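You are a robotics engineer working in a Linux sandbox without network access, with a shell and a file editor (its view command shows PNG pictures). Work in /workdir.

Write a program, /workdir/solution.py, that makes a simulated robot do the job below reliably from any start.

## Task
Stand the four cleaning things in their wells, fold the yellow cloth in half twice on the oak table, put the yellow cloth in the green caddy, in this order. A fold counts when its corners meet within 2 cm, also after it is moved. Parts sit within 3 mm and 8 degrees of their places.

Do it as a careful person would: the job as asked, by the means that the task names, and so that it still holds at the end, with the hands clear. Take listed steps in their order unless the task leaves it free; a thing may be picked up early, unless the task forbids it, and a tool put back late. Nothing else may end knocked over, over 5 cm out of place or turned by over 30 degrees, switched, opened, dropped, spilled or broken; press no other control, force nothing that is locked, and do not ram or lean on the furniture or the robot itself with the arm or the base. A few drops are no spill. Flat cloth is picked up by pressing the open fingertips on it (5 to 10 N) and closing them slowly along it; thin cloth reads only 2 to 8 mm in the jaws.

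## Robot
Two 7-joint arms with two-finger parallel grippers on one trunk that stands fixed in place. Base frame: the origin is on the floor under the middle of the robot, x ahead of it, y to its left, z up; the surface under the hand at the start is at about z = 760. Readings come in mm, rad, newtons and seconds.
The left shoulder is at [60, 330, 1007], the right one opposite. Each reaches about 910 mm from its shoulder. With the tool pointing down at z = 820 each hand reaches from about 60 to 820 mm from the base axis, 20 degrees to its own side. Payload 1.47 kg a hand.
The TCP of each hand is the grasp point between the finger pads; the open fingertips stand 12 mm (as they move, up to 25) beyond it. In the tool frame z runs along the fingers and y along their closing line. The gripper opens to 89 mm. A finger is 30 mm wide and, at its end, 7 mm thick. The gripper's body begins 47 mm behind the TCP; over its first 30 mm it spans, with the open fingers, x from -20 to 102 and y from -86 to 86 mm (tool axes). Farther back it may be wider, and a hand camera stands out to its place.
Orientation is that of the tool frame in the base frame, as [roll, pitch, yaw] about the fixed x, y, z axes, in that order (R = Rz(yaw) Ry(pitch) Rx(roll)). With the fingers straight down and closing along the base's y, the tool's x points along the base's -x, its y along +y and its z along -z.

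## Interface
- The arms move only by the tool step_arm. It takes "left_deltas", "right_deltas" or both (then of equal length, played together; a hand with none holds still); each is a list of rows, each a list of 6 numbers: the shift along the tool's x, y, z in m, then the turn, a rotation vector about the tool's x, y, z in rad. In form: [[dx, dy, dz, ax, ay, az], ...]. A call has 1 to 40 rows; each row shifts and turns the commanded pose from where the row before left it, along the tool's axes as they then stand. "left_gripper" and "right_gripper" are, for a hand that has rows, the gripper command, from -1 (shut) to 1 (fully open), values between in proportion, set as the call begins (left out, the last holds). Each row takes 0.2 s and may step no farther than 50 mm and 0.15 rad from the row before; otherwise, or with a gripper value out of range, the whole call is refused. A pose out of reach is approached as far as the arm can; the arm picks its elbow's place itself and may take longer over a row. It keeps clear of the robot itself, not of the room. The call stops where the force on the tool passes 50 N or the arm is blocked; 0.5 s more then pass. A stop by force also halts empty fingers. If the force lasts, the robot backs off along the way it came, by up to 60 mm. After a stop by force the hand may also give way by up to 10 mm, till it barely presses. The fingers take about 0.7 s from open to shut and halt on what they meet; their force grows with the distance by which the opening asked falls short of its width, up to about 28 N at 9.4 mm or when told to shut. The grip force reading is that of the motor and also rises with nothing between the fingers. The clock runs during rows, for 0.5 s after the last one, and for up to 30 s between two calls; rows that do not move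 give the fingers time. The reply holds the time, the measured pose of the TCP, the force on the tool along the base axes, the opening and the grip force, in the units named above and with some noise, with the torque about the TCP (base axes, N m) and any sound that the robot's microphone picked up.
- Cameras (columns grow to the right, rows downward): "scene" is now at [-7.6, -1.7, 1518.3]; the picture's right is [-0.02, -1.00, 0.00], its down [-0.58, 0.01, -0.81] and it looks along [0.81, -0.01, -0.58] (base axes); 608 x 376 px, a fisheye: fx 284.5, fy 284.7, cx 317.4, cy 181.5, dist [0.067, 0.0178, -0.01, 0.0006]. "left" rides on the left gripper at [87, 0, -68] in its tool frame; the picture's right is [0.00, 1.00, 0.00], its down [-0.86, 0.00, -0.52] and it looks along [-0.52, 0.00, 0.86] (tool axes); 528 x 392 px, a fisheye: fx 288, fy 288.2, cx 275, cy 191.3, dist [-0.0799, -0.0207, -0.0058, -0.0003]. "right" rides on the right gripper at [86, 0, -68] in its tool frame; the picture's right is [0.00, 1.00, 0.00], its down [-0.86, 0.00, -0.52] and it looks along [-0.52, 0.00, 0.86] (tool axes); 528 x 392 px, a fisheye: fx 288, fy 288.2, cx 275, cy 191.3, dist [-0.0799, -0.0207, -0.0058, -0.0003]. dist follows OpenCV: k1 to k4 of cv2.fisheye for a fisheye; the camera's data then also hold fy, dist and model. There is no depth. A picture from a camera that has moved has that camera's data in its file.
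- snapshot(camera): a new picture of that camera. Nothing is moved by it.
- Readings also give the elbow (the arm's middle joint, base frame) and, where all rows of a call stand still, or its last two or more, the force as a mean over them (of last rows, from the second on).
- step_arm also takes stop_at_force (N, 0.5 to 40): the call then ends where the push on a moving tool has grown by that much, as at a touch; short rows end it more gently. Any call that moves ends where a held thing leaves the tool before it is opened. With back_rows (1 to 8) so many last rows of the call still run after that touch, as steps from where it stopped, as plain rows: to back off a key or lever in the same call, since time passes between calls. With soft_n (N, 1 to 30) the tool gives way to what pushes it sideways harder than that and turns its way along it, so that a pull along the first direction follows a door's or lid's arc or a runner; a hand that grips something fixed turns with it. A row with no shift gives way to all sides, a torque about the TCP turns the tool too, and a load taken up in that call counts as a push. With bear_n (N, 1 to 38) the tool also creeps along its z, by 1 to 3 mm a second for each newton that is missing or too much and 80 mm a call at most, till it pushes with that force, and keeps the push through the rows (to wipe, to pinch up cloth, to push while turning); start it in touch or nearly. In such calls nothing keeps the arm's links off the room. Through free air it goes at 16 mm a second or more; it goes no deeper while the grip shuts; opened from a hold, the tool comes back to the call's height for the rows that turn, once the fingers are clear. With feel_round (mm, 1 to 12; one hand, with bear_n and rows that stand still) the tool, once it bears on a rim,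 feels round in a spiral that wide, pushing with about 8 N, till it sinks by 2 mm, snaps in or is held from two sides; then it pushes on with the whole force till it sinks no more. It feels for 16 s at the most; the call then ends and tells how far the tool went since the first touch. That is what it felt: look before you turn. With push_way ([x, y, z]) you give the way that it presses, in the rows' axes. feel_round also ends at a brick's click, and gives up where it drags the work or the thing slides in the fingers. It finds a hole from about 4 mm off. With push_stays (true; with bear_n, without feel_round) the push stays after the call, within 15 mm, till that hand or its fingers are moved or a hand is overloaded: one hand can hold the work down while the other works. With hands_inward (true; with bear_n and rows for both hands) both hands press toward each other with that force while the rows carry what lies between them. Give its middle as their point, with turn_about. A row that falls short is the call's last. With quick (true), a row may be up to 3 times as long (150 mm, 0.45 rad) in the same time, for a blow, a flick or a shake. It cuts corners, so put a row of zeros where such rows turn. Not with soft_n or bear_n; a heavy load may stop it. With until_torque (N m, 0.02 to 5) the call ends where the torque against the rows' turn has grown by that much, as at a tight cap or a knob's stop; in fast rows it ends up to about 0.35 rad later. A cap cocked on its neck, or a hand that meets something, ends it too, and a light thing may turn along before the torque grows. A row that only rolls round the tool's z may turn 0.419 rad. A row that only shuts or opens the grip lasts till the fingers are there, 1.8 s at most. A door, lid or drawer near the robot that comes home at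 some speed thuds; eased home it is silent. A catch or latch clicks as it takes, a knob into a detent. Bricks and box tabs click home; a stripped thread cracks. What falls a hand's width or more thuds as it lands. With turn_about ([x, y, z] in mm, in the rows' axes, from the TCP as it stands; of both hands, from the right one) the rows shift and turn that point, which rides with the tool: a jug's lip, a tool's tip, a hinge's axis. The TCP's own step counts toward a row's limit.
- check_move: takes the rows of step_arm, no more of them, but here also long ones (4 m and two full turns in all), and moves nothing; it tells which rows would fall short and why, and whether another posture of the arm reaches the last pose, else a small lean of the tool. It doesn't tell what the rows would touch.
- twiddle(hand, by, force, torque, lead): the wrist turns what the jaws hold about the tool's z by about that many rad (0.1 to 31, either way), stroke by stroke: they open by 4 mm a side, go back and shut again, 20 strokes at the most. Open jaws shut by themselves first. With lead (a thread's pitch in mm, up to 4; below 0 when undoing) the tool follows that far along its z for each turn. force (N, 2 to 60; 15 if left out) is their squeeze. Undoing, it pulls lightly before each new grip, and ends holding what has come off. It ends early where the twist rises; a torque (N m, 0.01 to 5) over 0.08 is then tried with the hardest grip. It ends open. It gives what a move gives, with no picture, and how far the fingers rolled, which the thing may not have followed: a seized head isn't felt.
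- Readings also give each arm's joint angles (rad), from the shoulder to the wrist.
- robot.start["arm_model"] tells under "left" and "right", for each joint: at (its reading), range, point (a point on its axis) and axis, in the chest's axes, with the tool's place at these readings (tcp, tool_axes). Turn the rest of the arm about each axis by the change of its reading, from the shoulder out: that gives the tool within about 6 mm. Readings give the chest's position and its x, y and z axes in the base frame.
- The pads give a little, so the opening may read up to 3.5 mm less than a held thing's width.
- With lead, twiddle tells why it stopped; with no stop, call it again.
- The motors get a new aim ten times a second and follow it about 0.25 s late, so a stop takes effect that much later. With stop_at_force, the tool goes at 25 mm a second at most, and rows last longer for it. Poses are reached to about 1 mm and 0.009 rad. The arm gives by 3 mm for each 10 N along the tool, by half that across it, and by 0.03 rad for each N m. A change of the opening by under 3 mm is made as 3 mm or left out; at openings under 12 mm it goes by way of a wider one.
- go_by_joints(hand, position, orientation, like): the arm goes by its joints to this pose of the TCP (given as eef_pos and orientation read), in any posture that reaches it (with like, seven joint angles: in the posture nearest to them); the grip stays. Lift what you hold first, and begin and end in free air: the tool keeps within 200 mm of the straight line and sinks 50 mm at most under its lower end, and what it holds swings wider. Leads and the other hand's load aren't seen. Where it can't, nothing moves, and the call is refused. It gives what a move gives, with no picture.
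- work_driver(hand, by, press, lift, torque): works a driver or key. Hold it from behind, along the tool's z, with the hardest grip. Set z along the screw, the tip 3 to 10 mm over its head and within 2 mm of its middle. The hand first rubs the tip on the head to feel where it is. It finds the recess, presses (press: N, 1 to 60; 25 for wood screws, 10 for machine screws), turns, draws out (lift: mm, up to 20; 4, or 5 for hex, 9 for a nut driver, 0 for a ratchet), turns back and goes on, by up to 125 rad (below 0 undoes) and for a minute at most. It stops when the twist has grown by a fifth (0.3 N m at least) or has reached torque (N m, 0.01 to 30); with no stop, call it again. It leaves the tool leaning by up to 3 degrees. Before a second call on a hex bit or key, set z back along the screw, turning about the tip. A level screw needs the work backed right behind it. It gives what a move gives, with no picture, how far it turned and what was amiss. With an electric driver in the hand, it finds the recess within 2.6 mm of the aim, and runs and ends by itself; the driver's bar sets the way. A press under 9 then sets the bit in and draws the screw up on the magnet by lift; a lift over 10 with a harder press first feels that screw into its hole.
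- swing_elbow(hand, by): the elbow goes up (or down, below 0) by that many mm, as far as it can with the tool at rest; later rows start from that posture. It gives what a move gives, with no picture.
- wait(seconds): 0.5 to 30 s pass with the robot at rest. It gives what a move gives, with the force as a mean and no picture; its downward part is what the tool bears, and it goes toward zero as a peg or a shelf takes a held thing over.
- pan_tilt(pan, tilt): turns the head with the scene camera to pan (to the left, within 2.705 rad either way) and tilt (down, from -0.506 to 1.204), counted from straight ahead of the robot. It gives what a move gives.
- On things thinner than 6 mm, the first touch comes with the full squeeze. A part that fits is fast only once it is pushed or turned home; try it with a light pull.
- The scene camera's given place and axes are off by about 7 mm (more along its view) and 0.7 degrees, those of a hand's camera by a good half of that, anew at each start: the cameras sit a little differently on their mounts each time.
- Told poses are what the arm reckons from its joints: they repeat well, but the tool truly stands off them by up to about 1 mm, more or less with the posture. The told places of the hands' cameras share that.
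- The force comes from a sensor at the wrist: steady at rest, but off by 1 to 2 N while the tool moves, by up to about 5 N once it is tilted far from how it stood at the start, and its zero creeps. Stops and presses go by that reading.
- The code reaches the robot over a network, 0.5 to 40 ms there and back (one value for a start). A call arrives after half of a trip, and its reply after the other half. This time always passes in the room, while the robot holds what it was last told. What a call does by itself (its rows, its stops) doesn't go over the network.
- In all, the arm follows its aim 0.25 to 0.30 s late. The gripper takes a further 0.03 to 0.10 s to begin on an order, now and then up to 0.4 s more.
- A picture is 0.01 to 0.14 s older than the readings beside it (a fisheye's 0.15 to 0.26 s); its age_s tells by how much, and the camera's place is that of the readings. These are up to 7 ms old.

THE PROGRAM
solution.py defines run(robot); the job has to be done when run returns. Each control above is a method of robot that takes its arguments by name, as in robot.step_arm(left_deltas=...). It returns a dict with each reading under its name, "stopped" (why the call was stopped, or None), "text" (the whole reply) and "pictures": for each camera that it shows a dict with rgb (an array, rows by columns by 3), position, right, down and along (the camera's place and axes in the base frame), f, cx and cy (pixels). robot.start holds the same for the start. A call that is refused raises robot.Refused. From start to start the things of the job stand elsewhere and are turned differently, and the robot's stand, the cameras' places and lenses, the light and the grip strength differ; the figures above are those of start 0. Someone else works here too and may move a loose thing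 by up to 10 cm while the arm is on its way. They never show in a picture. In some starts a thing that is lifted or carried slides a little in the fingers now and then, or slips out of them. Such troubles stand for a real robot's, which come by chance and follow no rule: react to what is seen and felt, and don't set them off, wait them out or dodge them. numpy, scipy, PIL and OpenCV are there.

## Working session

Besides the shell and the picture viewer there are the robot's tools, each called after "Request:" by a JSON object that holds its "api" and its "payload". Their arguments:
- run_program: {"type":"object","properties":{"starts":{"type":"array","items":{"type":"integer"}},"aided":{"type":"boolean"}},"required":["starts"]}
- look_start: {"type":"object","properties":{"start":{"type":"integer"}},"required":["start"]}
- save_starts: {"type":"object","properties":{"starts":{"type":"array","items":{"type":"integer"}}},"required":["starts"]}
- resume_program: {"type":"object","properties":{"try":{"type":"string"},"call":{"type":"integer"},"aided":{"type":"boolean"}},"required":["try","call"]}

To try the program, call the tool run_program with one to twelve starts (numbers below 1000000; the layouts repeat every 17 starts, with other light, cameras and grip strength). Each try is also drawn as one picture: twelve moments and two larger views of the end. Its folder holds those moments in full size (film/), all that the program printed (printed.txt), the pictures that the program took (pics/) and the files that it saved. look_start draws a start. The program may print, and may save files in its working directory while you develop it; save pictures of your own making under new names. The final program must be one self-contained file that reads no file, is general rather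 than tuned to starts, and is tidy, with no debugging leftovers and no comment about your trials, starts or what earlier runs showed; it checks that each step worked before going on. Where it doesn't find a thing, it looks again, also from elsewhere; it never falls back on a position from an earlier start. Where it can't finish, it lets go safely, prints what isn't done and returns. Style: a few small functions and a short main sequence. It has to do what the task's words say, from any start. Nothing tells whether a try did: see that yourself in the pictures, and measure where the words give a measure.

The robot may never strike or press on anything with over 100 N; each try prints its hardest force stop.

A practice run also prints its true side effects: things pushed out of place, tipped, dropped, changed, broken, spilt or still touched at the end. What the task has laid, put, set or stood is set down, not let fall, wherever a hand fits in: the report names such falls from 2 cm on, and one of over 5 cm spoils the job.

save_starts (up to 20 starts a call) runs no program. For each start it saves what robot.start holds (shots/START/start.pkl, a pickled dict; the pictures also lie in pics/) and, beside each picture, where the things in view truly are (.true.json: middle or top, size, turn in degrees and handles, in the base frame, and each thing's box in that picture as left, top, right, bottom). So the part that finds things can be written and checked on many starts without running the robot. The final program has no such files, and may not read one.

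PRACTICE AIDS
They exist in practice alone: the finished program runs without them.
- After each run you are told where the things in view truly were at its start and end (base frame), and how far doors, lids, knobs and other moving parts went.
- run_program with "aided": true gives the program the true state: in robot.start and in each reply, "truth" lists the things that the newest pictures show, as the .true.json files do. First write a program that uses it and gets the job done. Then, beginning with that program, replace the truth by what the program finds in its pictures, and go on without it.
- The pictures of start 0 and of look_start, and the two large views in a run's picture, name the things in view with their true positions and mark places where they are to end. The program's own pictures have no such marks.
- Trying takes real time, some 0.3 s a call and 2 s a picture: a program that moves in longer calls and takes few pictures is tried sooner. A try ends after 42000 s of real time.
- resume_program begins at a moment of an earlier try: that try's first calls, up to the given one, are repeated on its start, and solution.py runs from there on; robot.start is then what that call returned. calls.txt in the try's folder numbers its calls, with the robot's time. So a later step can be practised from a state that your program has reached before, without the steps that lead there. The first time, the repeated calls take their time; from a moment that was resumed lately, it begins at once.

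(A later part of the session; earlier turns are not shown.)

```bash
cd /workdir; cat dev/b2.py; cat dev/cam.py
```

```text
import numpy as np, cv2, pickle, time
from scipy.spatial.transform import Rotation as Rot
pi=np.pi
DOWN=np.diag([-1.,1,-1]); TABLE=760.
SH={'left':np.array([60.,330,1007]),'right':np.array([60.,-330,1007])}
LOG=open('log.txt','w')
def log(*a):
    print(*[np.round(x,2).tolist() if isinstance(x,(np.ndarray,float)) else x for x in a],file=LOG,flush=True)
def unit(v): return np.asarray(v,float)/np.linalg.norm(v)
def ang(v): return np.arctan2(v[1],v[0])
def dirn(a): return np.array([np.cos(a),np.sin(a)])
def wrap(a,lo=-pi,per=2*pi): return (a-lo)%per+lo
def P(xy,z,yaw,lean=(0,0)): return np.array([xy[0],xy[1],z,yaw,*lean],float)
def axes(q): return Rot.from_rotvec([q[5],-q[4],0]).as_matrix()@Rot.from_euler('z',q[3]).as_matrix()@DOWN
def tip(w): return float(np.interp(w,[0,18,31,44,67,89],[24.5,25.3,24.9,23.6,19.6,12.5]))
def fit_yaw(h,xy,yaw,per=2*pi):
    az=ang(np.array(xy[:2])-SH[h][:2]); return wrap(yaw,az-2*pi,per)
class B:
    def __init__(s,robot):
        s.r=robot; s.s=robot.start; s.t0=time.time(); s.truth=robot.start.get('truth')
    def take(s,rep):
        if 'left_eef_pos' in rep: s.s=rep
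        if rep.get('truth'): s.truth=rep['truth']
        return rep
    def pose(s,h):
        p=np.array(s.s[h+'_eef_pos'],float); R=Rot.from_euler('xyz',s.s[h+'_orientation']).as_matrix()
        z=R[:,2]; lean=z[:2]/(np.hypot(*z[:2])+1e-12)*np.arccos(np.clip(-z[2],-1,1))
        x=axes(P(p,0,0,lean)).T@R[:,0]
        guess=ang(p-SH[h])+s.s[h+'_joint angles'][6]*(1 if h=='left' else -1)-pi
        return P(p,p[2],wrap(-ang(x),guess-pi),lean)
    def rows(s,Q):
        return [[*map(float,axes(a).T@(b[:3]-a[:3])/1000),*map(float,Rot.from_matrix(axes(a).T@axes(b)).as_rotvec())] for a,b in zip(Q,Q[1:])]
    def move(s,step=45,width=None,**kw):
        ways={h:[s.pose(h),*np.atleast_2d(kw.pop(h))] for h in('left','right') if h in kw}
        full={h:[w[0]] for h,w in ways.items()}
        for k in range(len(next(iter(ways.values())))-1):
            n=max(1,*[int(np.ceil(max(np.linalg.norm((w[k+1]-w[k])[:3])/step,np.linalg.norm((w[k+1]-w[k])[3:])/0.135))) for w in ways.values()])
            for h,w in ways.items(): full[h]+=list(np.linspace(w[k],w[k+1],n+1)[1:])
        rows={h:s.rows(f) for h,f in full.items()}
        for i in range(0,len(next(iter(rows.values()))),40):
            a={h+'_deltas':r[i:i+40] for h,r in rows.items()}
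            if width is not None: a.update({h+'_gripper':float(np.clip(width/44.4-1,-1,1)) for h in rows})
            rep=s.take(s.r.step_arm(**a,**kw))
            if rep['stopped']:
                if 'as much as was asked' not in rep['stopped']: log('STOPPED',rep['stopped'][:200])
                break
        else:
            for h,w in ways.items():
                e=s.pose(h)-w[-1]
                if np.linalg.norm(e[:3])>6 or np.linalg.norm(e[3:])>.05: log('SHORT',h,e,rep['text'][:150] if not rep['text'].startswith('t:') else '')
        return rep
    def go(s,h,q,**kw): return s.move(**{h:q},**kw)
    def still(s,hs,n=3,width=None,**kw):
        a={h+'_deltas':[[0]*6]*n for h in hs}
        if width is not None: a.update({h+'_gripper':float(np.clip(width/44.4-1,-1,1)) for h in hs})
        return s.take(s.r.step_arm(**a,**kw))
    def snap(s,c): return Cam(s.take(s.r.snapshot(camera=c))['pictures'][c])
    def thing(s,name): return [x for x in s.truth if x['name']==name][0]
    def show(s,tag='',*hs):
        log(tag,'t',s.s['t'],'wall',round(time.time()-s.t0),*[f"{h[0]} {s.s[h+'_eef_pos']} F{s.s[h+'_contact_force']} w{s.s[h+'_grip_width']} g{s.s[h+'_gripper_force']}" for h in hs or('left','right')])
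    def oc(s,tag=''):
        c=s.thing('yellow cloth'); log('   cloth',tag,np.array(c['own_corners']).astype(int).tolist(),c['lies_open'],c['top_z']); return np.array(c['own_corners'])
    def pinch(s,h,q,w=55,f=7):
        s.go(h,P(q,TABLE+tip(w)+10,q[3],q[4:]),width=w)
        s.go(h,P(q,TABLE+tip(w)-8,q[3],q[4:]),stop_at_force=3,step=4)
        s.still([h],2,bear_n=f); s.still([h],2,bear_n=f,width=0)
        q=s.pose(h); q[2]+=10; s.take(s.r.step_arm(**{h+'_deltas':[[0,0,-.01,0,0,0]],h+'_gripper':-1.})); s.show('held',h)
def cmask(im):
    f=cv2.GaussianBlur(im,(0,0),1).astype(float)+2
    return (f[...,1]/f[...,0]>.64)&(f[...,1]/f[...,0]<1.1)&(f[...,2]/f[...,1]<.68)&(f[...,0]>30)
def bisect(cam,p,r=25):
    m=cmask(cam.ortho(p[0]-40,p[0]+40,p[1]-40,p[1]+40,761))
    I,J=np.nonzero(m); v=np.stack([40-I,40-J],1); v=v[np.linalg.norm(v,axis=1)<r].mean(0)
    return unit(v)
def wrist(h,q):
    z=axes(q)[:,2]; w=q[:3]-247*z-SH[h]; a=w@z
    return np.hypot(a,np.linalg.norm(w-a*z)-76)
def reach(h,q,lim=620):
    q=q.copy(); out=unit(q[:2]-SH[h][:2])
    for _ in range(60):
        if wrist(h,q)<=lim: break
        q[4:]+=.02*out
    return q
def azim(h,p): return ang(np.asarray(p[:2])-SH[h][:2])
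def front_edge(cam,y):
    f=cv2.GaussianBlur(cam.ortho(250,500,y-100,y+100,TABLE),(0,0),1).astype(float)+2
    m=((f[...,1]/f[...,0]<.6)&(f[...,2]/f[...,1]<.55)).mean(1)
    return 500-np.nonzero(m>.5)[0].max()
def caddy_right(b):
    t=b.thing('green caddy'); a=np.radians(t['yaw'])
    return t['centre'][1]-126*abs(np.sin(a))-96*abs(np.cos(a))
CENT=np.array([[586.0, -190.0], [640.0, -189.0], [547.0, -363.0], [502.0, -245.0], [473.0, -270.0], [547.0, -99.0], [468.0, -270.0], [598.0, -306.0], [684.0, -161.0], [632.0, -227.0], [577.0, -186.0], [594.0, -161.0], [608.0, -329.0], [590.0, -317.0], [550.0, -303.0], [579.0, -235.0], [564.0, -162.0]])
def which(b): return int(np.argmin(np.linalg.norm(CENT-b.thing('yellow cloth')['centre'][:2],axis=1)))
def look(b,c,z=1000):
    y=b.pose('right')[3]
    yaw=-.15 if y>-pi/2 else -pi
    q=P(c,z,yaw,-.4*dirn(yaw))
    b.go('right',reach('right',q)); return b.snap('right')
def pair(m,s,h,yl=-pi/2,yr=-1.5*pi,a=pi/2):
    m=np.array(m,float)
    return dict(left=reach('left',P(m+s/2*dirn(a),TABLE+25+h,yl)),right=reach('right',P(m-s/2*dirn(a),TABLE+25+h,yr)))
def seq(*ps): return {h:[p[h] for p in ps] for h in ps[0]}
import numpy as np, cv2, json
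class Cam:
    def __init__(s,d):
        s.rgb=d['rgb']; s.p=np.array(d['position'],float)
        M=np.column_stack([d['right'],d['down'],d['along']]); u,_,v=np.linalg.svd(M); s.R=u@v
        s.f=np.array([d['f'],d['fy']]); s.c=np.array([d['cx'],d['cy']]); s.k=np.array(d['dist'])
    def bend(s,t):
        q=t*t; return t*(1+q*(s.k[0]+q*(s.k[1]+q*(s.k[2]+q*s.k[3]))))
    def px(s,P):
        v=(np.asarray(P,float)-s.p)@s.R; r=np.hypot(v[...,0],v[...,1])+1e-9; t=np.arctan2(r,v[...,2])
        return v[...,:2]*(np.where(t<1.3,s.bend(t),9)/r)[...,None]*s.f+s.c
    def ray(s,uv):
        w=(np.asarray(uv,float)-s.c)/s.f; r=np.hypot(w[...,0],w[...,1])+1e-9
        T=np.linspace(0,1.3,600); t=np.interp(r,s.bend(T),T)
        return np.concatenate([w*(np.sin(t)/r)[...,None],np.cos(t)[...,None]],-1)@s.R.T
    def at(s,uv,z):
        d=s.ray(uv); return s.p+d*((z-s.p[2])/d[...,2])[...,None]
    def ortho(s,x0,x1,y0,y1,z,res=1.):
        X,Y=np.meshgrid(np.arange(x1,x0,-res),np.arange(y1,y0,-res),indexing='ij')
        uv=s.px(np.stack([X,Y,0*X+z],-1)).astype(np.float32)
        return cv2.remap(s.rgb,uv[...,0],uv[...,1],cv2.INTER_CUBIC)
def load(f):
    d=json.load(open(f[:-4]+'.json')); d['rgb']=cv2.imread(f)[...,::-1].copy(); return Cam(d)
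def grid(im,x1,y1,res,step=50):
    im=im.copy()
    for x in np.arange(np.floor(x1/step)*step,x1-im.shape[0]*res,-step):
        r=int(round((x1-x)/res)); im[r:r+1,::4]=255; cv2.putText(im,str(int(x)),(0,r),0,.4,(255,255,255))
    for y in np.arange(np.floor(y1/step)*step,y1-im.shape[1]*res,-step):
        c=int(round((y1-y)/res)); im[::4,c:c+1]=255; cv2.putText(im,str(int(y)),(c,10),0,.4,(255,255,255))
    return im
def wr(f,im): cv2.imwrite(f,np.ascontiguousarray(im[...,::-1]))
```

```bash
cd /workdir; cat dev/l6.py; cat dev/e15.py; cat dev/wrap.py
```

```text
class Fail(Exception): pass
BOTH=('left','right'); YL=YR=-1.5*pi
def rot(v,a): return np.array([[np.cos(a),-np.sin(a)],[np.sin(a),np.cos(a)]])@v
def G(h,p,hh,yaw,lean=(0,0),lim=620):
    q=P(p,TABLE+hh,yaw,lean); out=unit(q[:2]-SH[h][:2])
    for _ in range(60):
        t=q.copy(); t[:3]-=24.5*axes(q)[:,2]
        if wrist(h,t)<=lim: break
        q[4:]+=.02*out
    return t
def mv(b,*ps,free=False,**kw):
    r=b.move(**seq(*ps),**kw)
    if r['stopped'] and free and 'left the tool' in r['stopped']: r=b.move(**seq(*ps),**kw)
    if r['stopped']: raise Fail('stopped')
    for h in ps[-1]:
        if np.linalg.norm((b.pose(h)-ps[-1][h])[:3])>12: raise Fail('short')
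def rowcall(b,rows,width=None,**kw):
    a={h+'_deltas':[list(map(float,r)) for r in rows[h]] for h in rows}
    if width is not None: a.update({h+'_gripper':float(np.clip(width/44.4-1,-1,1)) for h in rows})
    return b.take(b.r.step_arm(**a,**kw))
def tq(b,h): return (axes(b.pose(h)).T@b.s[h+'_torque'])[0]
def oc(b): return np.array(b.thing('yellow cloth')['own_corners'])[:,:2]
def st(b,tag,hs=BOTH):
    c=b.thing('yellow cloth')
    log(tag,np.array(c['own_corners']).astype(int).tolist(),c['lies_open'],*[f"{h[0]}{np.round(b.s[h+'_eef_pos']).astype(int).tolist()} F{b.s[h+'_contact_force'][2]} w{b.s[h+'_grip_width']} g{b.s[h+'_gripper_force']}" for h in hs],'t',b.s['t'],'wall',round(time.time()-b.t0))
def gaps(b,tag):
    o=np.array(b.thing('yellow cloth')['own_corners']); log('==',tag,'03 12 01 23',[round(float(np.linalg.norm(o[i]-o[j]))) for i,j in((0,3),(1,2),(0,1),(2,3))],'max',round(float(np.linalg.norm(o[:,None]-o,axis=2).max())),'open',b.thing('yellow cloth')['lies_open'],'top',b.thing('yellow cloth')['top_z'],o.astype(int).tolist(),'t',b.s['t']); return o[:,:2]
def up(b,hs,d): return {h:reach(h,b.pose(h)+[0,0,d,0,0,0],642) for h in hs}
def press(b,hs,f=8):
    t0={h:tq(b,h) for h in hs}; b.still(hs,5,bear_n=f); L=[]
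    for _ in range(3):
        t={h:tq(b,h)-t0[h] for h in hs}; L.append([round(x,2) for x in t.values()])
        if max(map(abs,t.values()))<.07 and min(b.s[h+'_contact_force'][2] for h in hs)>f/2: break
        rowcall(b,{h:[[0,0,0,.07*t[h],0,0],[0]*6,[0]*6] for h in hs},bear_n=f)
    log('  level',np.array(L),[b.s[h+'_contact_force'][2] for h in hs])
def spot(h,p,yaw,w,a=0):
    ax=dirn(yaw); ax*=np.sign(ax@(p-SH[h][:2]))
    while wrist(h,G(h,p,20,yaw,a*ax,999))>640 and a<.6: a+=.02
    if a: p=p+8*ax*min(1,a/.1); log('  lean',h,a)
    return lambda hh:G(h,p,hh+15*np.sin(a)+tip(w)-24.5,yaw,a*ax,999)
def pinch(b,S,w,f=8):
    hs=list(S); mv(b,{h:reach(h,S[h](60),642) for h in hs},{h:S[h](7) for h in hs},width=w,free=True)
    press(b,hs,f); b.still(hs,2,bear_n=f,width=0); st(b,' shut',hs)
    rowcall(b,{h:[[*axes(b.pose(h)).T@[0,0,.012],0,0,0]] for h in hs})
    return {h:b.s[h+'_grip_width'] for h in hs}
def unpinch(b,hs,w,f=7,slide=None):
    b.still(hs,4,bear_n=f)
    for ww in(w/2,w):
        rowcall(b,{h:[[*(axes(b.pose(h)).T@[*slide,0]/4000 if slide is not None else [0,0,0]),0,0,0]]*2 for h in hs},width=ww,bear_n=f)
    st(b,' opened',hs); mv(b,up(b,hs,50),free=True,step=25)
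def top(b,c):
    y=b.pose('right')[3]; yaw=-.15 if y>-pi/2 else -pi
    b.go('right',reach('right',P(np.array(c[:2])+(40 if yaw>-1 else -40)*np.array([1,0]),1000,yaw,-.4*dirn(yaw))),width=0); return b.snap('right')
def edge(cam,p,d,r=60):
    s=np.arange(-r,r,.5); m=cmask(cam.ortho(p[0]-r,p[0]+r,p[1]-r,p[1]+r,762)); m=cv2.morphologyEx(m.astype(np.uint8),cv2.MORPH_OPEN,np.ones((9,9)))
    v=np.clip((r-s[:,None]*d).astype(int),0,2*r-1); k=m[v[:,0],v[:,1]]
    return p+d*s[np.nonzero(k)[0].max()]
def drag(b,p,d,goal,d2,h='right'):
    y1=-pi; y2=y1+wrap(ang(d2)-ang(d)); p=p+20*d; goal=goal+20*d2
    a=G(h,p,7,y1,lim=640); mv(b,{h:G(h,p,70,y1,lim=640)},{h:a},width=0,free=True); b.still([h],4,bear_n=3)
    q=b.pose(h); e=G(h,goal,7,y2,a[4:],lim=999); e[2]=q[2]
    b.go(h,e,step=20,bear_n=3); st(b,' dragged',[h]); mv(b,up(b,[h],50),free=True)
def two(m,s,h,a=pi/2,ll=(0,0),lr=(0,0),yl=YL):
    m=np.array(m,float); return dict(left=G('left',m+s/2*dirn(a),h,yl+a-pi/2,ll),right=G('right',m-s/2*dirn(a),h,YR+a-pi/2,lr))
def stretch(b,T,s,smax):
    F=lambda:(b.s['right_contact_force'][1]-b.s['left_contact_force'][1])/2
    f0=F(); L=[]
    while True:
        s+=7; mv(b,T(s)); L.append(round(F()-f0,1))
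        if L[-1]>.6: break
        if s>smax: raise Fail('slack')
    log('  span',s,L); return s-8
def tipxy(b,h): q=b.pose(h); return (q[:3]+24.5*axes(q)[:,2])[:2]
def park(b,xe,yl): mv(b,dict(left=reach('left',P([xe+30,yl+170],960,YL))),free=True)
def letgo(b):
    b.still(BOTH,1,width=25); mv(b,{h:reach(h,b.pose(h)+np.r_[-40*axes(b.pose(h))[:,2],0,0,0]+[0,0,30,0,0,0],642) for h in BOTH},free=True,step=25)
def outline(cam,c,r=220):
    m=cmask(cam.ortho(c[0]-r,c[0]+r,c[1]-r,c[1]+r,763)); m=cv2.morphologyEx(m.astype(np.uint8),cv2.MORPH_OPEN,np.ones((5,5)))
    k=max(cv2.findContours(m,cv2.RETR_EXTERNAL,cv2.CHAIN_APPROX_NONE)[0],key=cv2.contourArea)[:,0]
    return np.array([c[0]+r,c[1]+r])-k[:,::-1]
def side(O,p,sg):
    # direction of the outline leaving corner p; sg=+1 counterclockwise
    A=np.sum(O[:,0]*np.roll(O[:,1],-1)-O[:,1]*np.roll(O[:,0],-1)); i=np.argmin(np.linalg.norm(O-p,axis=1))
    Q=O[(i+int(sg*np.sign(A))*np.arange(8,90))%len(O)]; Q=Q[np.linalg.norm(Q-p,axis=1)<72]
    e=np.linalg.svd(Q-Q.mean(0))[2][0]; e*=np.sign(e@(Q.mean(0)-p)); return Q.mean(0)+e*((p-Q.mean(0))@e),e
XE=[435,435,435,385,335,385,385,435,485,435,435,435,435,385,385,435,435]
Y0=[50,50,-100,0,0,50,-50,-50,50,0,0,0,-50,-100,-150,-50,0]
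def hem(b,h,k,cam,W,y0):
    sg=1 if h=='left' else -1
    for d,i in((29,5),(44,5),(58,6)):
        o=oc(b); c,e=side(outline(cam,o[k]),o[k],sg); p=c+d*e+i*rot(e,sg*pi/2); yaw=y0+wrap(ang(e)-pi)
        S=spot(h,p,yaw,W); log('  hem',h,p,np.degrees(ang(e))); w=pinch(b,{h:S},W)[h]
        if 1.5<w: return tipxy(b,h),yaw
        mv(b,up(b,[h],-6)); unpinch(b,[h],W+6); W=50
    raise Fail('hem')
def spread(b,W=42):
    k=which(b); xe=XE[k]
    c=np.array(b.thing('yellow cloth')['centre']); yl=min(caddy_right(b)-(110 if k in(1,11) else 30),Y0[k]-50,-60)
    mv(b,dict(right=reach('right',P(c-[20,0,0],1000,-pi,(.4,0))),left=P([400,330],1050,YL)),width=0)
    cam=b.snap('right'); o=oc(b); log('xe',xe,'yl',yl); st(b,'heap')
    if np.linalg.norm(o[3]-[30,0]-SH['left'][:2])>720:
        O=outline(cam,c); d=unit(SH['left'][:2]-c[:2]); p=O[np.argmax(O@d)]; p=p+25*unit(c[:2]-p)
        goal=np.array([xe+30,yl-10]); sh=goal-p; sh*=min(1,(np.linalg.norm(o[3]-[30,0]-SH['left'][:2])-690)/(sh@d)); log('lobe',p,sh)
        mv(b,{'right':G('right',p,80,-pi)},{'right':G('right',p,14,-pi)},free=True); b.still(['right'],6,bear_n=4)
        b.go('right',b.pose('right')+[*sh,0,0,0,0],step=20,bear_n=4); st(b,' dragged',['right']); mv(b,up(b,['right'],50),free=True)
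        cam=top(b,c[:2]+sh)
    mv(b,dict(right=P(oc(b)[2]+[0,-120],900,-pi)))
    p,yaw=hem(b,'left',3,cam,W,YL); mv(b,dict(left=G('left',p,25,yaw,.5*dirn(yaw+pi))))
    mv(b,dict(right=P(oc(b)[2]+[-30,-30],900,-pi,(.2,0)))); cam=b.snap('right')
    hem(b,'right',2,cam,W,-pi/2)
    y=yl-147; H=285
    T=lambda x,s,h: dict(left=G('left',[xe+x,y+s/2],h,YL,(0,-.15*(h>20))),right=G('right',[xe+x,y-s/2],h,-pi/2,(0,.15*(h>20))))
    mv(b,up(b,BOTH,90),T(60,245,H),step=30)
    s=stretch(b,lambda s:T(60,s,H),245,315)+2; st(b,' hang')
    mv(b,*[T(x,s,h) for x,h in((-50,H),(-50,90),(60,35),(250,22))],step=35); mv(b,T(258,s,7),step=12); st(b,' laid')
    unpinch(b,BOTH,W+10,slide=[15,0])
    return xe,y,yl
def fold1(b,xe,y,yl,W,slack):
    for tr in range(3):
        park(b,xe,yl); cam=top(b,[xe+150,y]); o=gaps(b,'FLAT'); S={}; E={}
        if abs(np.linalg.norm(o[0]-o[1])-290)>10: raise Fail('not flat')
        for h,i,sg in(('left',0,-1),('right',1,1)):
            e=rot(unit(o[0]-o[1]),-pi/2); n=rot(e,sg*pi/2); p=edge(cam,o[i]+143*e,-n,40)+9*n
            S[h]=spot(h,p,YL+ang(e),W); E[h]=e
        w=pinch(b,S,W); o=oc(b); legs=[(tipxy(b,h)-o[i])@E[h] for h,i in(('left',0),('right',1))]; log('== legs',w,np.array(legs))
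        if min(w.values())>1.2 and max(w.values())<4.5 and all(122<l<139 for l in legs): break
        mv(b,up(b,BOTH,-6),free=True); unpinch(b,BOTH,W+14); W=50
    H=170; m=np.array([xe+150,y])
    mv(b,two(m,252,H),step=25); s=stretch(b,lambda s:two(m,s,H),252,300)+slack; gaps(b,'hang1')
    ye=yl-15; L=lambda dy,h:two([xe+155,ye+dy],s,h,pi,(0,-.55),(0,.1))
    mv(b,two([xe+150,ye-150],s,175,.75*pi,(0,-.3)),L(-165,170),step=30); gaps(b,'turned')
    mv(b,L(-140,125),L(-75,55),L(0,8),step=25); st(b,' laid1'); letgo(b)
    park(b,xe,yl); return top(b,[xe+160,ye-70])
def iron(b,o):
    a,c=(o[0]+o[3])/2,(o[1]+o[2])/2; e=unit(c-a); n=rot(e,pi/2); pl=a+20*e+60*n; pr=c-20*e+60*n
    T=lambda h,k=0:dict(left=G('left',pl,h,YL+pi/2,(0,-.55)),right=G('right',pr+k*e,h,YR+pi/2,(0,.1)))
    mv(b,T(70),T(14),width=0,free=True); b.still(BOTH,5,bear_n=3)
    d=290-np.linalg.norm(c-a)+4; b.move(left=b.pose('left'),right=b.pose('right')+[*(d*e),0,0,0,0],step=8,bear_n=3); mv(b,up(b,BOTH,60),free=True); gaps(b,'ironed')
def fold2(b,cam,xe,yl,W):
    for tr in range(3):
        o=gaps(b,'FOLD1')
        a,c=(o[0]+o[3])/2,(o[1]+o[2])/2; e=unit(c-a); n=rot(e,pi/2); m=(a+c)/2; yaw=YL+ang(e)
        pl=edge(cam,m+146*n,n,40)-9*n; pr=edge(cam,m,-n,40)+12*n
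        mv(b,dict(left=reach('left',P(pl+[0,110],900,yaw+pi)),right=P(pr+[0,-110],900,yaw)),free=True,width=W)
        S={'left':spot('left',pl,yaw+pi,W),'right':spot('right',pr,yaw,W)}
        w=pinch(b,S,W); o=oc(b); legs=(o-tipxy(b,'right'))@e; log('== legs2',W,w,legs); b.snap('right'); b.snap('left')
        if max(w.values())<8 and min(w.values())>3 and np.ptp(abs(legs))<14: break
        mv(b,up(b,BOTH,-6),free=True); unpinch(b,BOTH,W+10); iron(b,oc(b))
        park(b,xe,yl); cam=top(b,[xe+160,yl-85]); W=50 if W<50 else 44
    else: return
    q={h:b.pose(h) for h in BOTH}; D=lambda k,z:{h:reach(h,q[h]+[*(k*e),z,0,0,0],642) for h in BOTH}
    mv(b,D(0,150),step=25); gaps(b,'hang2')
    mv(b,D(100,150),D(75,105),D(10,40),D(-60,-3),step=25); st(b,' laid2'); pl,pr=tipxy(b,'left'),tipxy(b,'right'); letgo(b)
    mv(b,dict(left=reach('left',P([xe+30,yl+250],960,-pi/2))),free=True); cam=top(b,[xe+160,yl-85]); gaps(b,'FOLD2')
    return pl,pr,e
def run(robot):
    b=B(robot); k=which(b); robot.pan_tilt(pan=-.2,tilt=.85); xe,y,yl=spread(b)
    cam=fold1(b,xe,y,yl,44,[0,7][k%2])
    pl,pr,e=fold2(b,cam,xe,yl,44)
    h='right'; yaw=YR+ang(e); p=(pl+pr)/2
    w=pinch(b,{h:spot(h,p,yaw,44)},44,6); gaps(b,'regrip'); b.snap(h)
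    mv(b,{h:G(h,p,190,yaw)},step=25); gaps(b,'hang3'); b.snap(h); b.snap('scene')
    mv(b,*[{h:G(h,p+k*e,z,yaw)} for k,z in((160,170),(135,122),(70,55),(0,8))],step=25); gaps(b,'laid3')
    b.still([h],1,width=30); mv(b,up(b,[h],60),free=True); top(b,[xe+160,yl-85]); gaps(b,'MOVED')
_run=run
def run(robot):
    import traceback
    try: _run(robot)
    except Exception: log([l.strip() for l in traceback.format_exc().splitlines() if "line" in l or l[0]!=" "][-5:])
np.seterr(all='ignore'); import warnings; warnings.simplefilter('ignore')
```

```bash
cd /workdir; cat lg.py tops.py mont.py; ls runs | tail -20; python lg.py 18 '==|Fail|Error' | cut -c1-220
```

```text
import sys,re,glob
for f in sorted(glob.glob(f'runs/{int(sys.argv[1]):03d}_start*/log.txt')):
    print('==',f.split('/')[1]); prev=''
    for l in open(f):
        l=re.sub(r' wall \d+','',l.rstrip())
        if l.startswith('   cloth'): prev=l.split(); continue
        if l.startswith('   gaps'): l='  '+prev[1]+' '+l[24:]+' open '+prev[-2]
        if len(sys.argv)>2 and not re.search(sys.argv[2],l): continue
        print(l[:170])
import sys,glob; sys.path.insert(0,'dev')
from cam import *
# top views (right camera high above the table) of a run, one column per start: tops.py run first n res [starts]
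cols=[]; a=int(sys.argv[2]); n=int(sys.argv[3]); res=float(sys.argv[4]); only=sys.argv[5:]
for d in sorted(glob.glob(f'runs/{int(sys.argv[1]):03d}_start*')):
    if only and d.split('start')[1] not in only: continue
    ims=[]
    for f in sorted(glob.glob(d+'/pics/*right.png'))[1:]:
        c=load(f)
        if c.p[2]>1000 and c.R[2,2]<-.95:
            x,y=np.round(c.p[:2]); im=c.ortho(x-230,x+190,y-210,y+210,762,res); im=np.clip(im*150./np.percentile(im[...,0],60),0,255).astype(np.uint8)
            cv2.putText(im,d[9:]+' '+f[-13:-10],(2,12),0,.45,(255,255,255)); ims.append(im)
    ims=ims[a:][:n]
    if ims: ims+=[0*ims[0]]*(n-len(ims)); cols.append(np.vstack(ims))
wr('v/a.png',np.hstack(cols))
import sys,cv2,numpy as np
def mont(files,out,cols=3,scale=1.0):
    ims=[cv2.imread(f) for f in files]
    ims=[cv2.resize(i,None,fx=scale,fy=scale,interpolation=cv2.INTER_CUBIC if scale>1 else cv2.INTER_AREA) for i in ims]
    h=max(i.shape[0] for i in ims);w=max(i.shape[1] for i in ims)
    rows=(len(ims)+cols-1)//cols
    M=np.zeros((rows*h,cols*w,3),np.uint8)
    for k,i in enumerate(ims):
        cv2.putText(i,files[k][-34:],(3,12),0,0.4,(0,255,255),1)
        M[k//cols*h:k//cols*h+i.shape[0],k%cols*w:k%cols*w+i.shape[1]]=i
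    cv2.imwrite(out,M)
if __name__=='__main__':
    mont(sys.argv[4:],sys.argv[1],int(sys.argv[2]),float(sys.argv[3]))
017_start0
017_start1
017_start10
017_start12
017_start13
017_start15
017_start2
017_start4
017_start5
017_start6
017_start7
017_start8
018_start0
018_start1
018_start10
018_start13
018_start2
018_start5
018_start7
018_start8
== 018_start0
== FLAT 03 12 01 23 [291, 226, 289, 246] max 384 open 0.88 top 786.0 [[453, -61, 761], [444, -350, 761], [670, -342, 761], [740, -106, 761]] t 61.3
== legs {'left': 2.3, 'right': 2.3} [127.15, 127.68]
== hang1 03 12 01 23 [15, 23, 285, 279] max 292 open 0.07 top 944.0 [[589, -57, 796], [571, -341, 799], [593, -349, 799], [592, -70, 803]] t 80.2
== turned 03 12 01 23 [15, 26, 291, 284] max 299 open 0.09 top 943.0 [[437, -239, 801], [727, -263, 799], [736, -239, 798], [452, -236, 800]] t 83.6
== FOLD1 03 12 01 23 [16, 11, 291, 286] max 299 open 0.5 top 775.0 [[439, -209, 761], [730, -207, 761], [738, -199, 761], [452, -200, 761]] t 93.8
== legs2 44 {'left': 4.0, 'right': 2.3} [-132.63, 127.41, 134.45, -124.57]
== ironed 03 12 01 23 [13, 10, 286, 286] max 294 open 0.5 top 773.0 [[446, -207, 761], [732, -211, 761], [740, -205, 761], [454, -197, 761]] t 126.7
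== FOLD1 03 12 01 23 [13, 10, 286, 286] max 294 open 0.5 top 773.0 [[446, -207, 761], [732, -211, 761], [740, -205, 761], [454, -197, 761]] t 131.7
== legs2 50 {'left': 5.2, 'right': 10.8} [-133.64, 118.66, 131.53, -124.81]
== ironed 03 12 01 23 [11, 15, 286, 291] max 298 open 0.51 top 774.0 [[449, -195, 762], [734, -215, 762], [747, -208, 763], [457, -188, 761]] t 163.0
== FOLD1 03 12 01 23 [11, 15, 286, 291] max 298 open 0.51 top 774.0 [[449, -195, 762], [734, -215, 762], [747, -208, 763], [457, -188, 761]] t 168.1
== legs2 44 {'left': 3.2, 'right': 2.9} [-132.89, 112.9, 130.44, -124.33]
== ironed 03 12 01 23 [11, 12, 286, 287] max 296 open 0.51 top 772.0 [[460, -202, 761], [745, -221, 762], [756, -217, 763], [470, -198, 761]] t 193.7
['Traceback (most recent call last):', 'File "solution.py", line 301, in run', 'File "solution.py", line 292, in run', 'TypeError: cannot unpack non-iterable NoneType obj
== 018_start1
== FLAT 03 12 01 23 [273, 236, 289, 276] max 381 open 0.89 top 778.0 [[444, -118, 761], [446, -407, 763], [682, -415, 761], [716, -141, 761]] t 64.0
== legs {'left': 2.3, 'right': 2.9} [115.74, 128.31]
== FLAT 03 12 01 23 [267, 227, 287, 272] max 375 open 0.87 top 775.0 [[455, -117, 761], [450, -404, 763], [676, -420, 761], [720, -152, 761]] t 91.0
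== legs {'left': 2.3, 'right': 2.9} [118.09, 126.98]
== FLAT 03 12 01 23 [267, 218, 288, 271] max 373 open 0.86 top 774.0 [[473, -113, 761], [460, -401, 763], [677, -425, 761], [736, -161, 761]] t 118.5
== legs {'left': 2.3, 'right': 2.3} [117.14, 125.71]
== hang1 03 12 01 23 [266, 224, 287, 270] max 373 open 0.86 top 773.0 [[494, -107, 761], [460, -392, 763], [681, -430, 761], [752, -170, 761]] t 143.4
== turned 03 12 01 23 [266, 224, 287, 270] max 373 open 0.86 top 773.0 [[494, -107, 761], [460, -392, 763], [681, -430, 761], [752, -170, 761]] t 146.9
== FOLD1 03 12 01 23 [266, 224, 287, 270] max 373 open 0.87 top 773.0 [[494, -107, 761], [460, -392, 763], [681, -430, 761], [752, -170, 761]] t 157.3
['File "solution.py", line 292, in run', 'File "solution.py", line 279, in fold2', 'File "solution.py", line 175, in pinch', 'File "solution.py", line 149, in mv', '<run_
== 018_start10
== FLAT 03 12 01 23 [290, 233, 292, 291] max 403 open 0.93 top 779.0 [[441, -51, 761], [443, -343, 762], [676, -347, 761], [731, -61, 761]] t 48.7
== legs {'left': 2.9, 'right': 2.9} [118.01, 127.76]
== FLAT 03 12 01 23 [289, 231, 288, 291] max 403 open 0.93 top 780.0 [[453, -50, 761], [444, -338, 762], [675, -350, 761], [742, -67, 761]] t 75.6
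== legs {'left': 2.4, 'right': 2.9} [118.87, 113.81]
== FLAT 03 12 01 23 [292, 227, 284, 291] max 401 open 0.93 top 779.0 [[464, -50, 761], [447, -333, 762], [673, -356, 761], [755, -77, 761]] t 101.1
== legs {'left': 2.9, 'right': 2.9} [119.32, 126.07]
['File "solution.py", line 301, in run', 'File "solution.py", line 291, in run', 'File "solution.py", line 262, in fold1', 'File "solution.py", line 204, in stretch', '<r
== 018_start13
== FLAT 03 12 01 23 [296, 236, 289, 287] max 406 open 0.94 top 777.0 [[391, -152, 761], [393, -441, 762], [629, -442, 761], [687, -161, 761]] t 72.2
== legs {'left': 2.3, 'right': 2.3} [125.59, 126.8]
== hang1 03 12 01 23 [2, 13, 284, 292] max 293 open 0.07 top 944.0 [[538, -141, 794], [522, -425, 799], [531, -434, 802], [540, -142, 795]] t 97.7
== turned 03 12 01 23 [6, 10, 288, 292] max 295 open 0.07 top 944.0 [[383, -335, 799], [671, -340, 798], [678, -334, 802], [386, -335, 794]] t 101.2
== FOLD1 03 12 01 23 [2, 7, 290, 293] max 295 open 0.52 top 772.0 [[383, -297, 762], [673, -291, 765], [678, -287, 763], [385, -297, 761]] t 113.4
== legs2 44 {'left': 2.6, 'right': 2.3} [-134.03, 127.98, 134.04, -134.03]
== ironed 03 12 01 23 [2, 6, 285, 292] max 292 open 0.51 top 769.0 [[384, -296, 762], [669, -290, 765], [675, -288, 764], [383, -295, 761]] t 143.0
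== FOLD1 03 12 01 23 [2, 6, 285, 292] max 292 open 0.51 top 769.0 [[384, -296, 762], [669, -290, 765], [675, -288, 764], [383, -295, 761]] t 147.9
== legs2 50 {'left': 4.0, 'right': 5.0} [-118.46, 124.71, 130.71, -118.43]
== hang2 03 12 01 23 [5, 12, 34, 25] max 34 open 0.08 top 939.0 [[519, -311, 806], [550, -300, 799], [541, -302, 791], [520, -306, 804]] t 166.7
== FOLD2 03 12 01 23 [10, 2, 27, 17] max 27 open 0.27 top 784.0 [[568, -308, 763], [593, -299, 767], [594, -301, 766], [578, -305, 763]] t 178.6
== regrip 03 12 01 23 [10, 8, 28, 17] max 28 open 0.24 top 799.0 [[566, -308, 763], [586, -288, 765], [590, -295, 765], [576, -305, 763]] t 193.8
== hang3 03 12 01 23 [15, 15, 48, 35] max 48 open 0.08 top 978.0 [[429, -270, 823], [472, -289, 832], [473, -286, 817], [440, -274, 814]] t 196.0
== laid3 03 12 01 23 [34, 10, 48, 24] max 56 open 0.21 top 795.0 [[537, -270, 761], [584, -278, 766], [591, -283, 761], [567, -285, 761]] t 200.3
== MOVED 03 12 01 23 [34, 5, 55, 27] max 59 open 0.24 top 788.0 [[537, -270, 762], [590, -283, 763], [594, -284, 761], [567, -285, 761]] t 205.4
== 018_start2
== FLAT 03 12 01 23 [279, 232, 288, 282] max 386 open 0.89 top 783.0 [[448, -155, 762], [446, -443, 762], [678, -455, 761], [726, -177, 761]] t 64.5
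== legs {'left': 2.3, 'right': 2.3} [115.1, 128.65]
== FLAT 03 12 01 23 [268, 221, 288, 282] max 378 open 0.87 top 784.0 [[459, -157, 762], [457, -445, 762], [678, -457, 761], [726, -179, 761]] t 88.8
== legs {'left': 2.7, 'right': 2.7} [132.52, 123.04]
== hang1 03 12 01 23 [37, 31, 274, 289] max 289 open 0.08 top 951.0 [[586, -171, 778], [550, -440, 813], [579, -450, 818], [596, -162, 812]] t 108.1
== turned 03 12 01 23 [35, 37, 270, 293] max 293 open 0.11 top 950.0 [[452, -359, 782], [719, -386, 814], [735, -353, 816], [442, -340, 810]] t 111.6
== FOLD1 03 12 01 23 [33, 7, 292, 294] max 298 open 0.52 top 785.0 [[451, -325, 763], [741, -291, 763], [737, -286, 761], [443, -293, 761]] t 122.5
== legs2 44 {'left': 3.5, 'right': 4.7} [-117.68, 130.24, 127.8, -128.2]
== hang2 03 12 01 23 [47, 21, 42, 18] max 52 open 0.07 top 935.0 [[588, -332, 804], [615, -302, 793], [604, -286, 785], [586, -290, 784]] t 142.7
== FOLD2 03 12 01 23 [47, 14, 33, 4] max 47 open 0.28 top 798.0 [[640, -331, 763], [663, -307, 764], [663, -293, 763], [663, -290, 761]] t 155.6
== regrip 03 12 01 23 [45, 13, 31, 2] max 45 open 0.25 top 800.0 [[630, -330, 762], [647, -304, 764], [647, -291, 762], [648, -289, 761]] t 166.2
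== hang3 03 12 01 23 [37, 17, 51, 17] max 51 open 0.09 top 977.0 [[508, -322, 830], [556, -306, 832], [547, -292, 830], [530, -293, 827]] t 168.4
== laid3 03 12 01 23 [39, 12, 27, 4] max 39 open 0.24 top 796.0 [[639, -325, 763], [653, -302, 765], [649, -291, 764], [651, -288, 762]] t 172.8
== MOVED 03 12 01 23 [39, 12, 27, 3] max 39 open 0.27 top 786.0 [[639, -325, 763], [653, -302, 765], [650, -291, 763], [651, -288, 762]] t 178.0
== 018_start5
== FLAT 03 12 01 23 [286, 231, 289, 288] max 397 open 0.92 top 778.0 [[390, -55, 761], [397, -344, 762], [628, -345, 761], [676, -61, 761]] t 62.2
== legs {'left': 2.8, 'right': 2.5} [130.88, 126.4]
== hang1 03 12 01 23 [8, 14, 284, 293] max 296 open 0.06 top 945.0 [[532, -62, 796], [527, -346, 800], [534, -358, 802], [539, -65, 797]] t 81.1
== turned 03 12 01 23 [8, 15, 287, 293] max 298 open 0.08 top 943.0 [[393, -251, 799], [680, -242, 797], [690, -232, 801], [397, -245, 796]] t 84.4
== FOLD1 03 12 01 23 [4, 12, 289, 294] max 298 open 0.5 top 774.0 [[397, -208, 762], [686, -203, 765], [695, -196, 763], [401, -207, 761]] t 95.0
== legs2 44 {'left': 3.7, 'right': 2.5} [-131.45, 128.75, 144.02, -138.17]
== ironed 03 12 01 23 [10, 17, 274, 295] max 295 open 0.51 top 775.0 [[408, -214, 762], [682, -202, 764], [697, -193, 764], [402, -206, 761]] t 121.4
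== FOLD1 03 12 01 23 [10, 17, 274, 295] max 295 open 0.51 top 775.0 [[408, -214, 762], [682, -202, 764], [697, -193, 764], [402, -206, 761]] t 127.0
== legs2 50 {'left': 4.7, 'right': 4.7} [-120.66, 113.42, 129.67, -126.35]
== ironed 03 12 01 23 [5, 16, 277, 295] max 295 open 0.5 top 776.0 [[408, -208, 762], [685, -202, 764], [700, -196, 764], [405, -204, 761]] t 157.5
== FOLD1 03 12 01 23 [5, 16, 277, 295] max 295 open 0.5 top 776.0 [[408, -208, 762], [685, -202, 764], [700, -196, 764], [405, -204, 761]] t 163.2
== legs2 44 {'left': 3.1, 'right': 4.3} [-128.06, 113.68, 131.82, -129.01]
== ironed 03 12 01 23 [2, 17, 279, 296] max 296 open 0.5 top 776.0 [[406, -202, 762], [685, -207, 764], [701, -201, 764], [405, -200, 761]] t 195.4
['Traceback (most recent call last):', 'File "solution.py", line 301, in run', 'File "solution.py", line 292, in run', 'TypeError: cannot unpack non-iterable NoneType obj
== 018_start7
['File "solution.py", line 241, in spread', 'File "solution.py", line 225, in hem', 'File "solution.py", line 175, in pinch', 'File "solution.py", line 149, in mv', '<run
== 018_start8
== FLAT 03 12 01 23 [293, 230, 289, 288] max 405 open 0.93 top 777.0 [[493, -62, 761], [496, -351, 762], [726, -350, 761], [786, -68, 761]] t 69.8
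== legs {'left': 2.4, 'right': 2.4} [129.16, 127.57]
== hang1 03 12 01 23 [2, 14, 283, 292] max 292 open 0.07 top 945.0 [[639, -61, 796], [625, -344, 799], [635, -353, 802], [640, -61, 798]] t 93.5
== turned 03 12 01 23 [9, 13, 290, 295] max 300 open 0.1 top 945.0 [[488, -249, 800], [778, -245, 799], [788, -239, 804], [493, -244, 795]] t 97.1
== FOLD1 03 12 01 23 [6, 15, 286, 291] max 297 open 0.51 top 775.0 [[490, -210, 763], [776, -216, 763], [787, -206, 762], [496, -210, 761]] t 107.1
== legs2 44 {'left': 2.4, 'right': 2.8} [-131.48, 125.52, 143.48, -130.48]
== ironed 03 12 01 23 [2, 8, 287, 291] max 292 open 0.49 top 773.0 [[495, -206, 763], [782, -202, 764], [787, -196, 761], [496, -205, 761]] t 136.3
== FOLD1 03 12 01 23 [2, 8, 287, 291] max 292 open 0.49 top 773.0 [[495, -206, 763], [782, -202, 764], [787, -196, 761], [496, -205, 761]] t 141.1
== legs2 50 {'left': 10.8, 'right': 4.4} [-130.46, 122.34, 130.43, -130.46]
== ironed 03 12 01 23 [2, 9, 286, 292] max 293 open 0.5 top 772.0 [[500, -209, 763], [786, -207, 764], [793, -202, 762], [501, -208, 761]] t 168.0
== FOLD1 03 12 01 23 [2, 9, 286, 292] max 293 open 0.5 top 772.0 [[500, -209, 763], [786, -207, 764], [793, -202, 762], [501, -208, 761]] t 173.1
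== legs2 44 {'left': 4.0, 'right': 2.8} [-130.54, 127.37, 135.41, -129.54]
== ironed 03 12 01 23 [2, 8, 285, 292] max 293 open 0.51 top 771.0 [[502, -202, 763], [787, -212, 764], [795, -210, 762], [503, -202, 761]] t 202.0
['Traceback (most recent call last):', 'File "solution.py", line 301, in run', 'File "solution.py", line 292, in run', 'TypeError: cannot unpack non-iterable NoneType obj
```

```bash
cd /workdir; python tops.py 18 1 7 1.8; ls runs/018* | head -30
```

```text
runs/018_start0:
calls.txt
film
film.png
log.txt
pics
printed.txt
solution.py

runs/018_start1:
calls.txt
film
film.png
log.txt
pics
printed.txt
solution.py

runs/018_start10:
calls.txt
film
film.png
log.txt
pics
printed.txt
solution.py

runs/018_start13:
calls.txt
film
```

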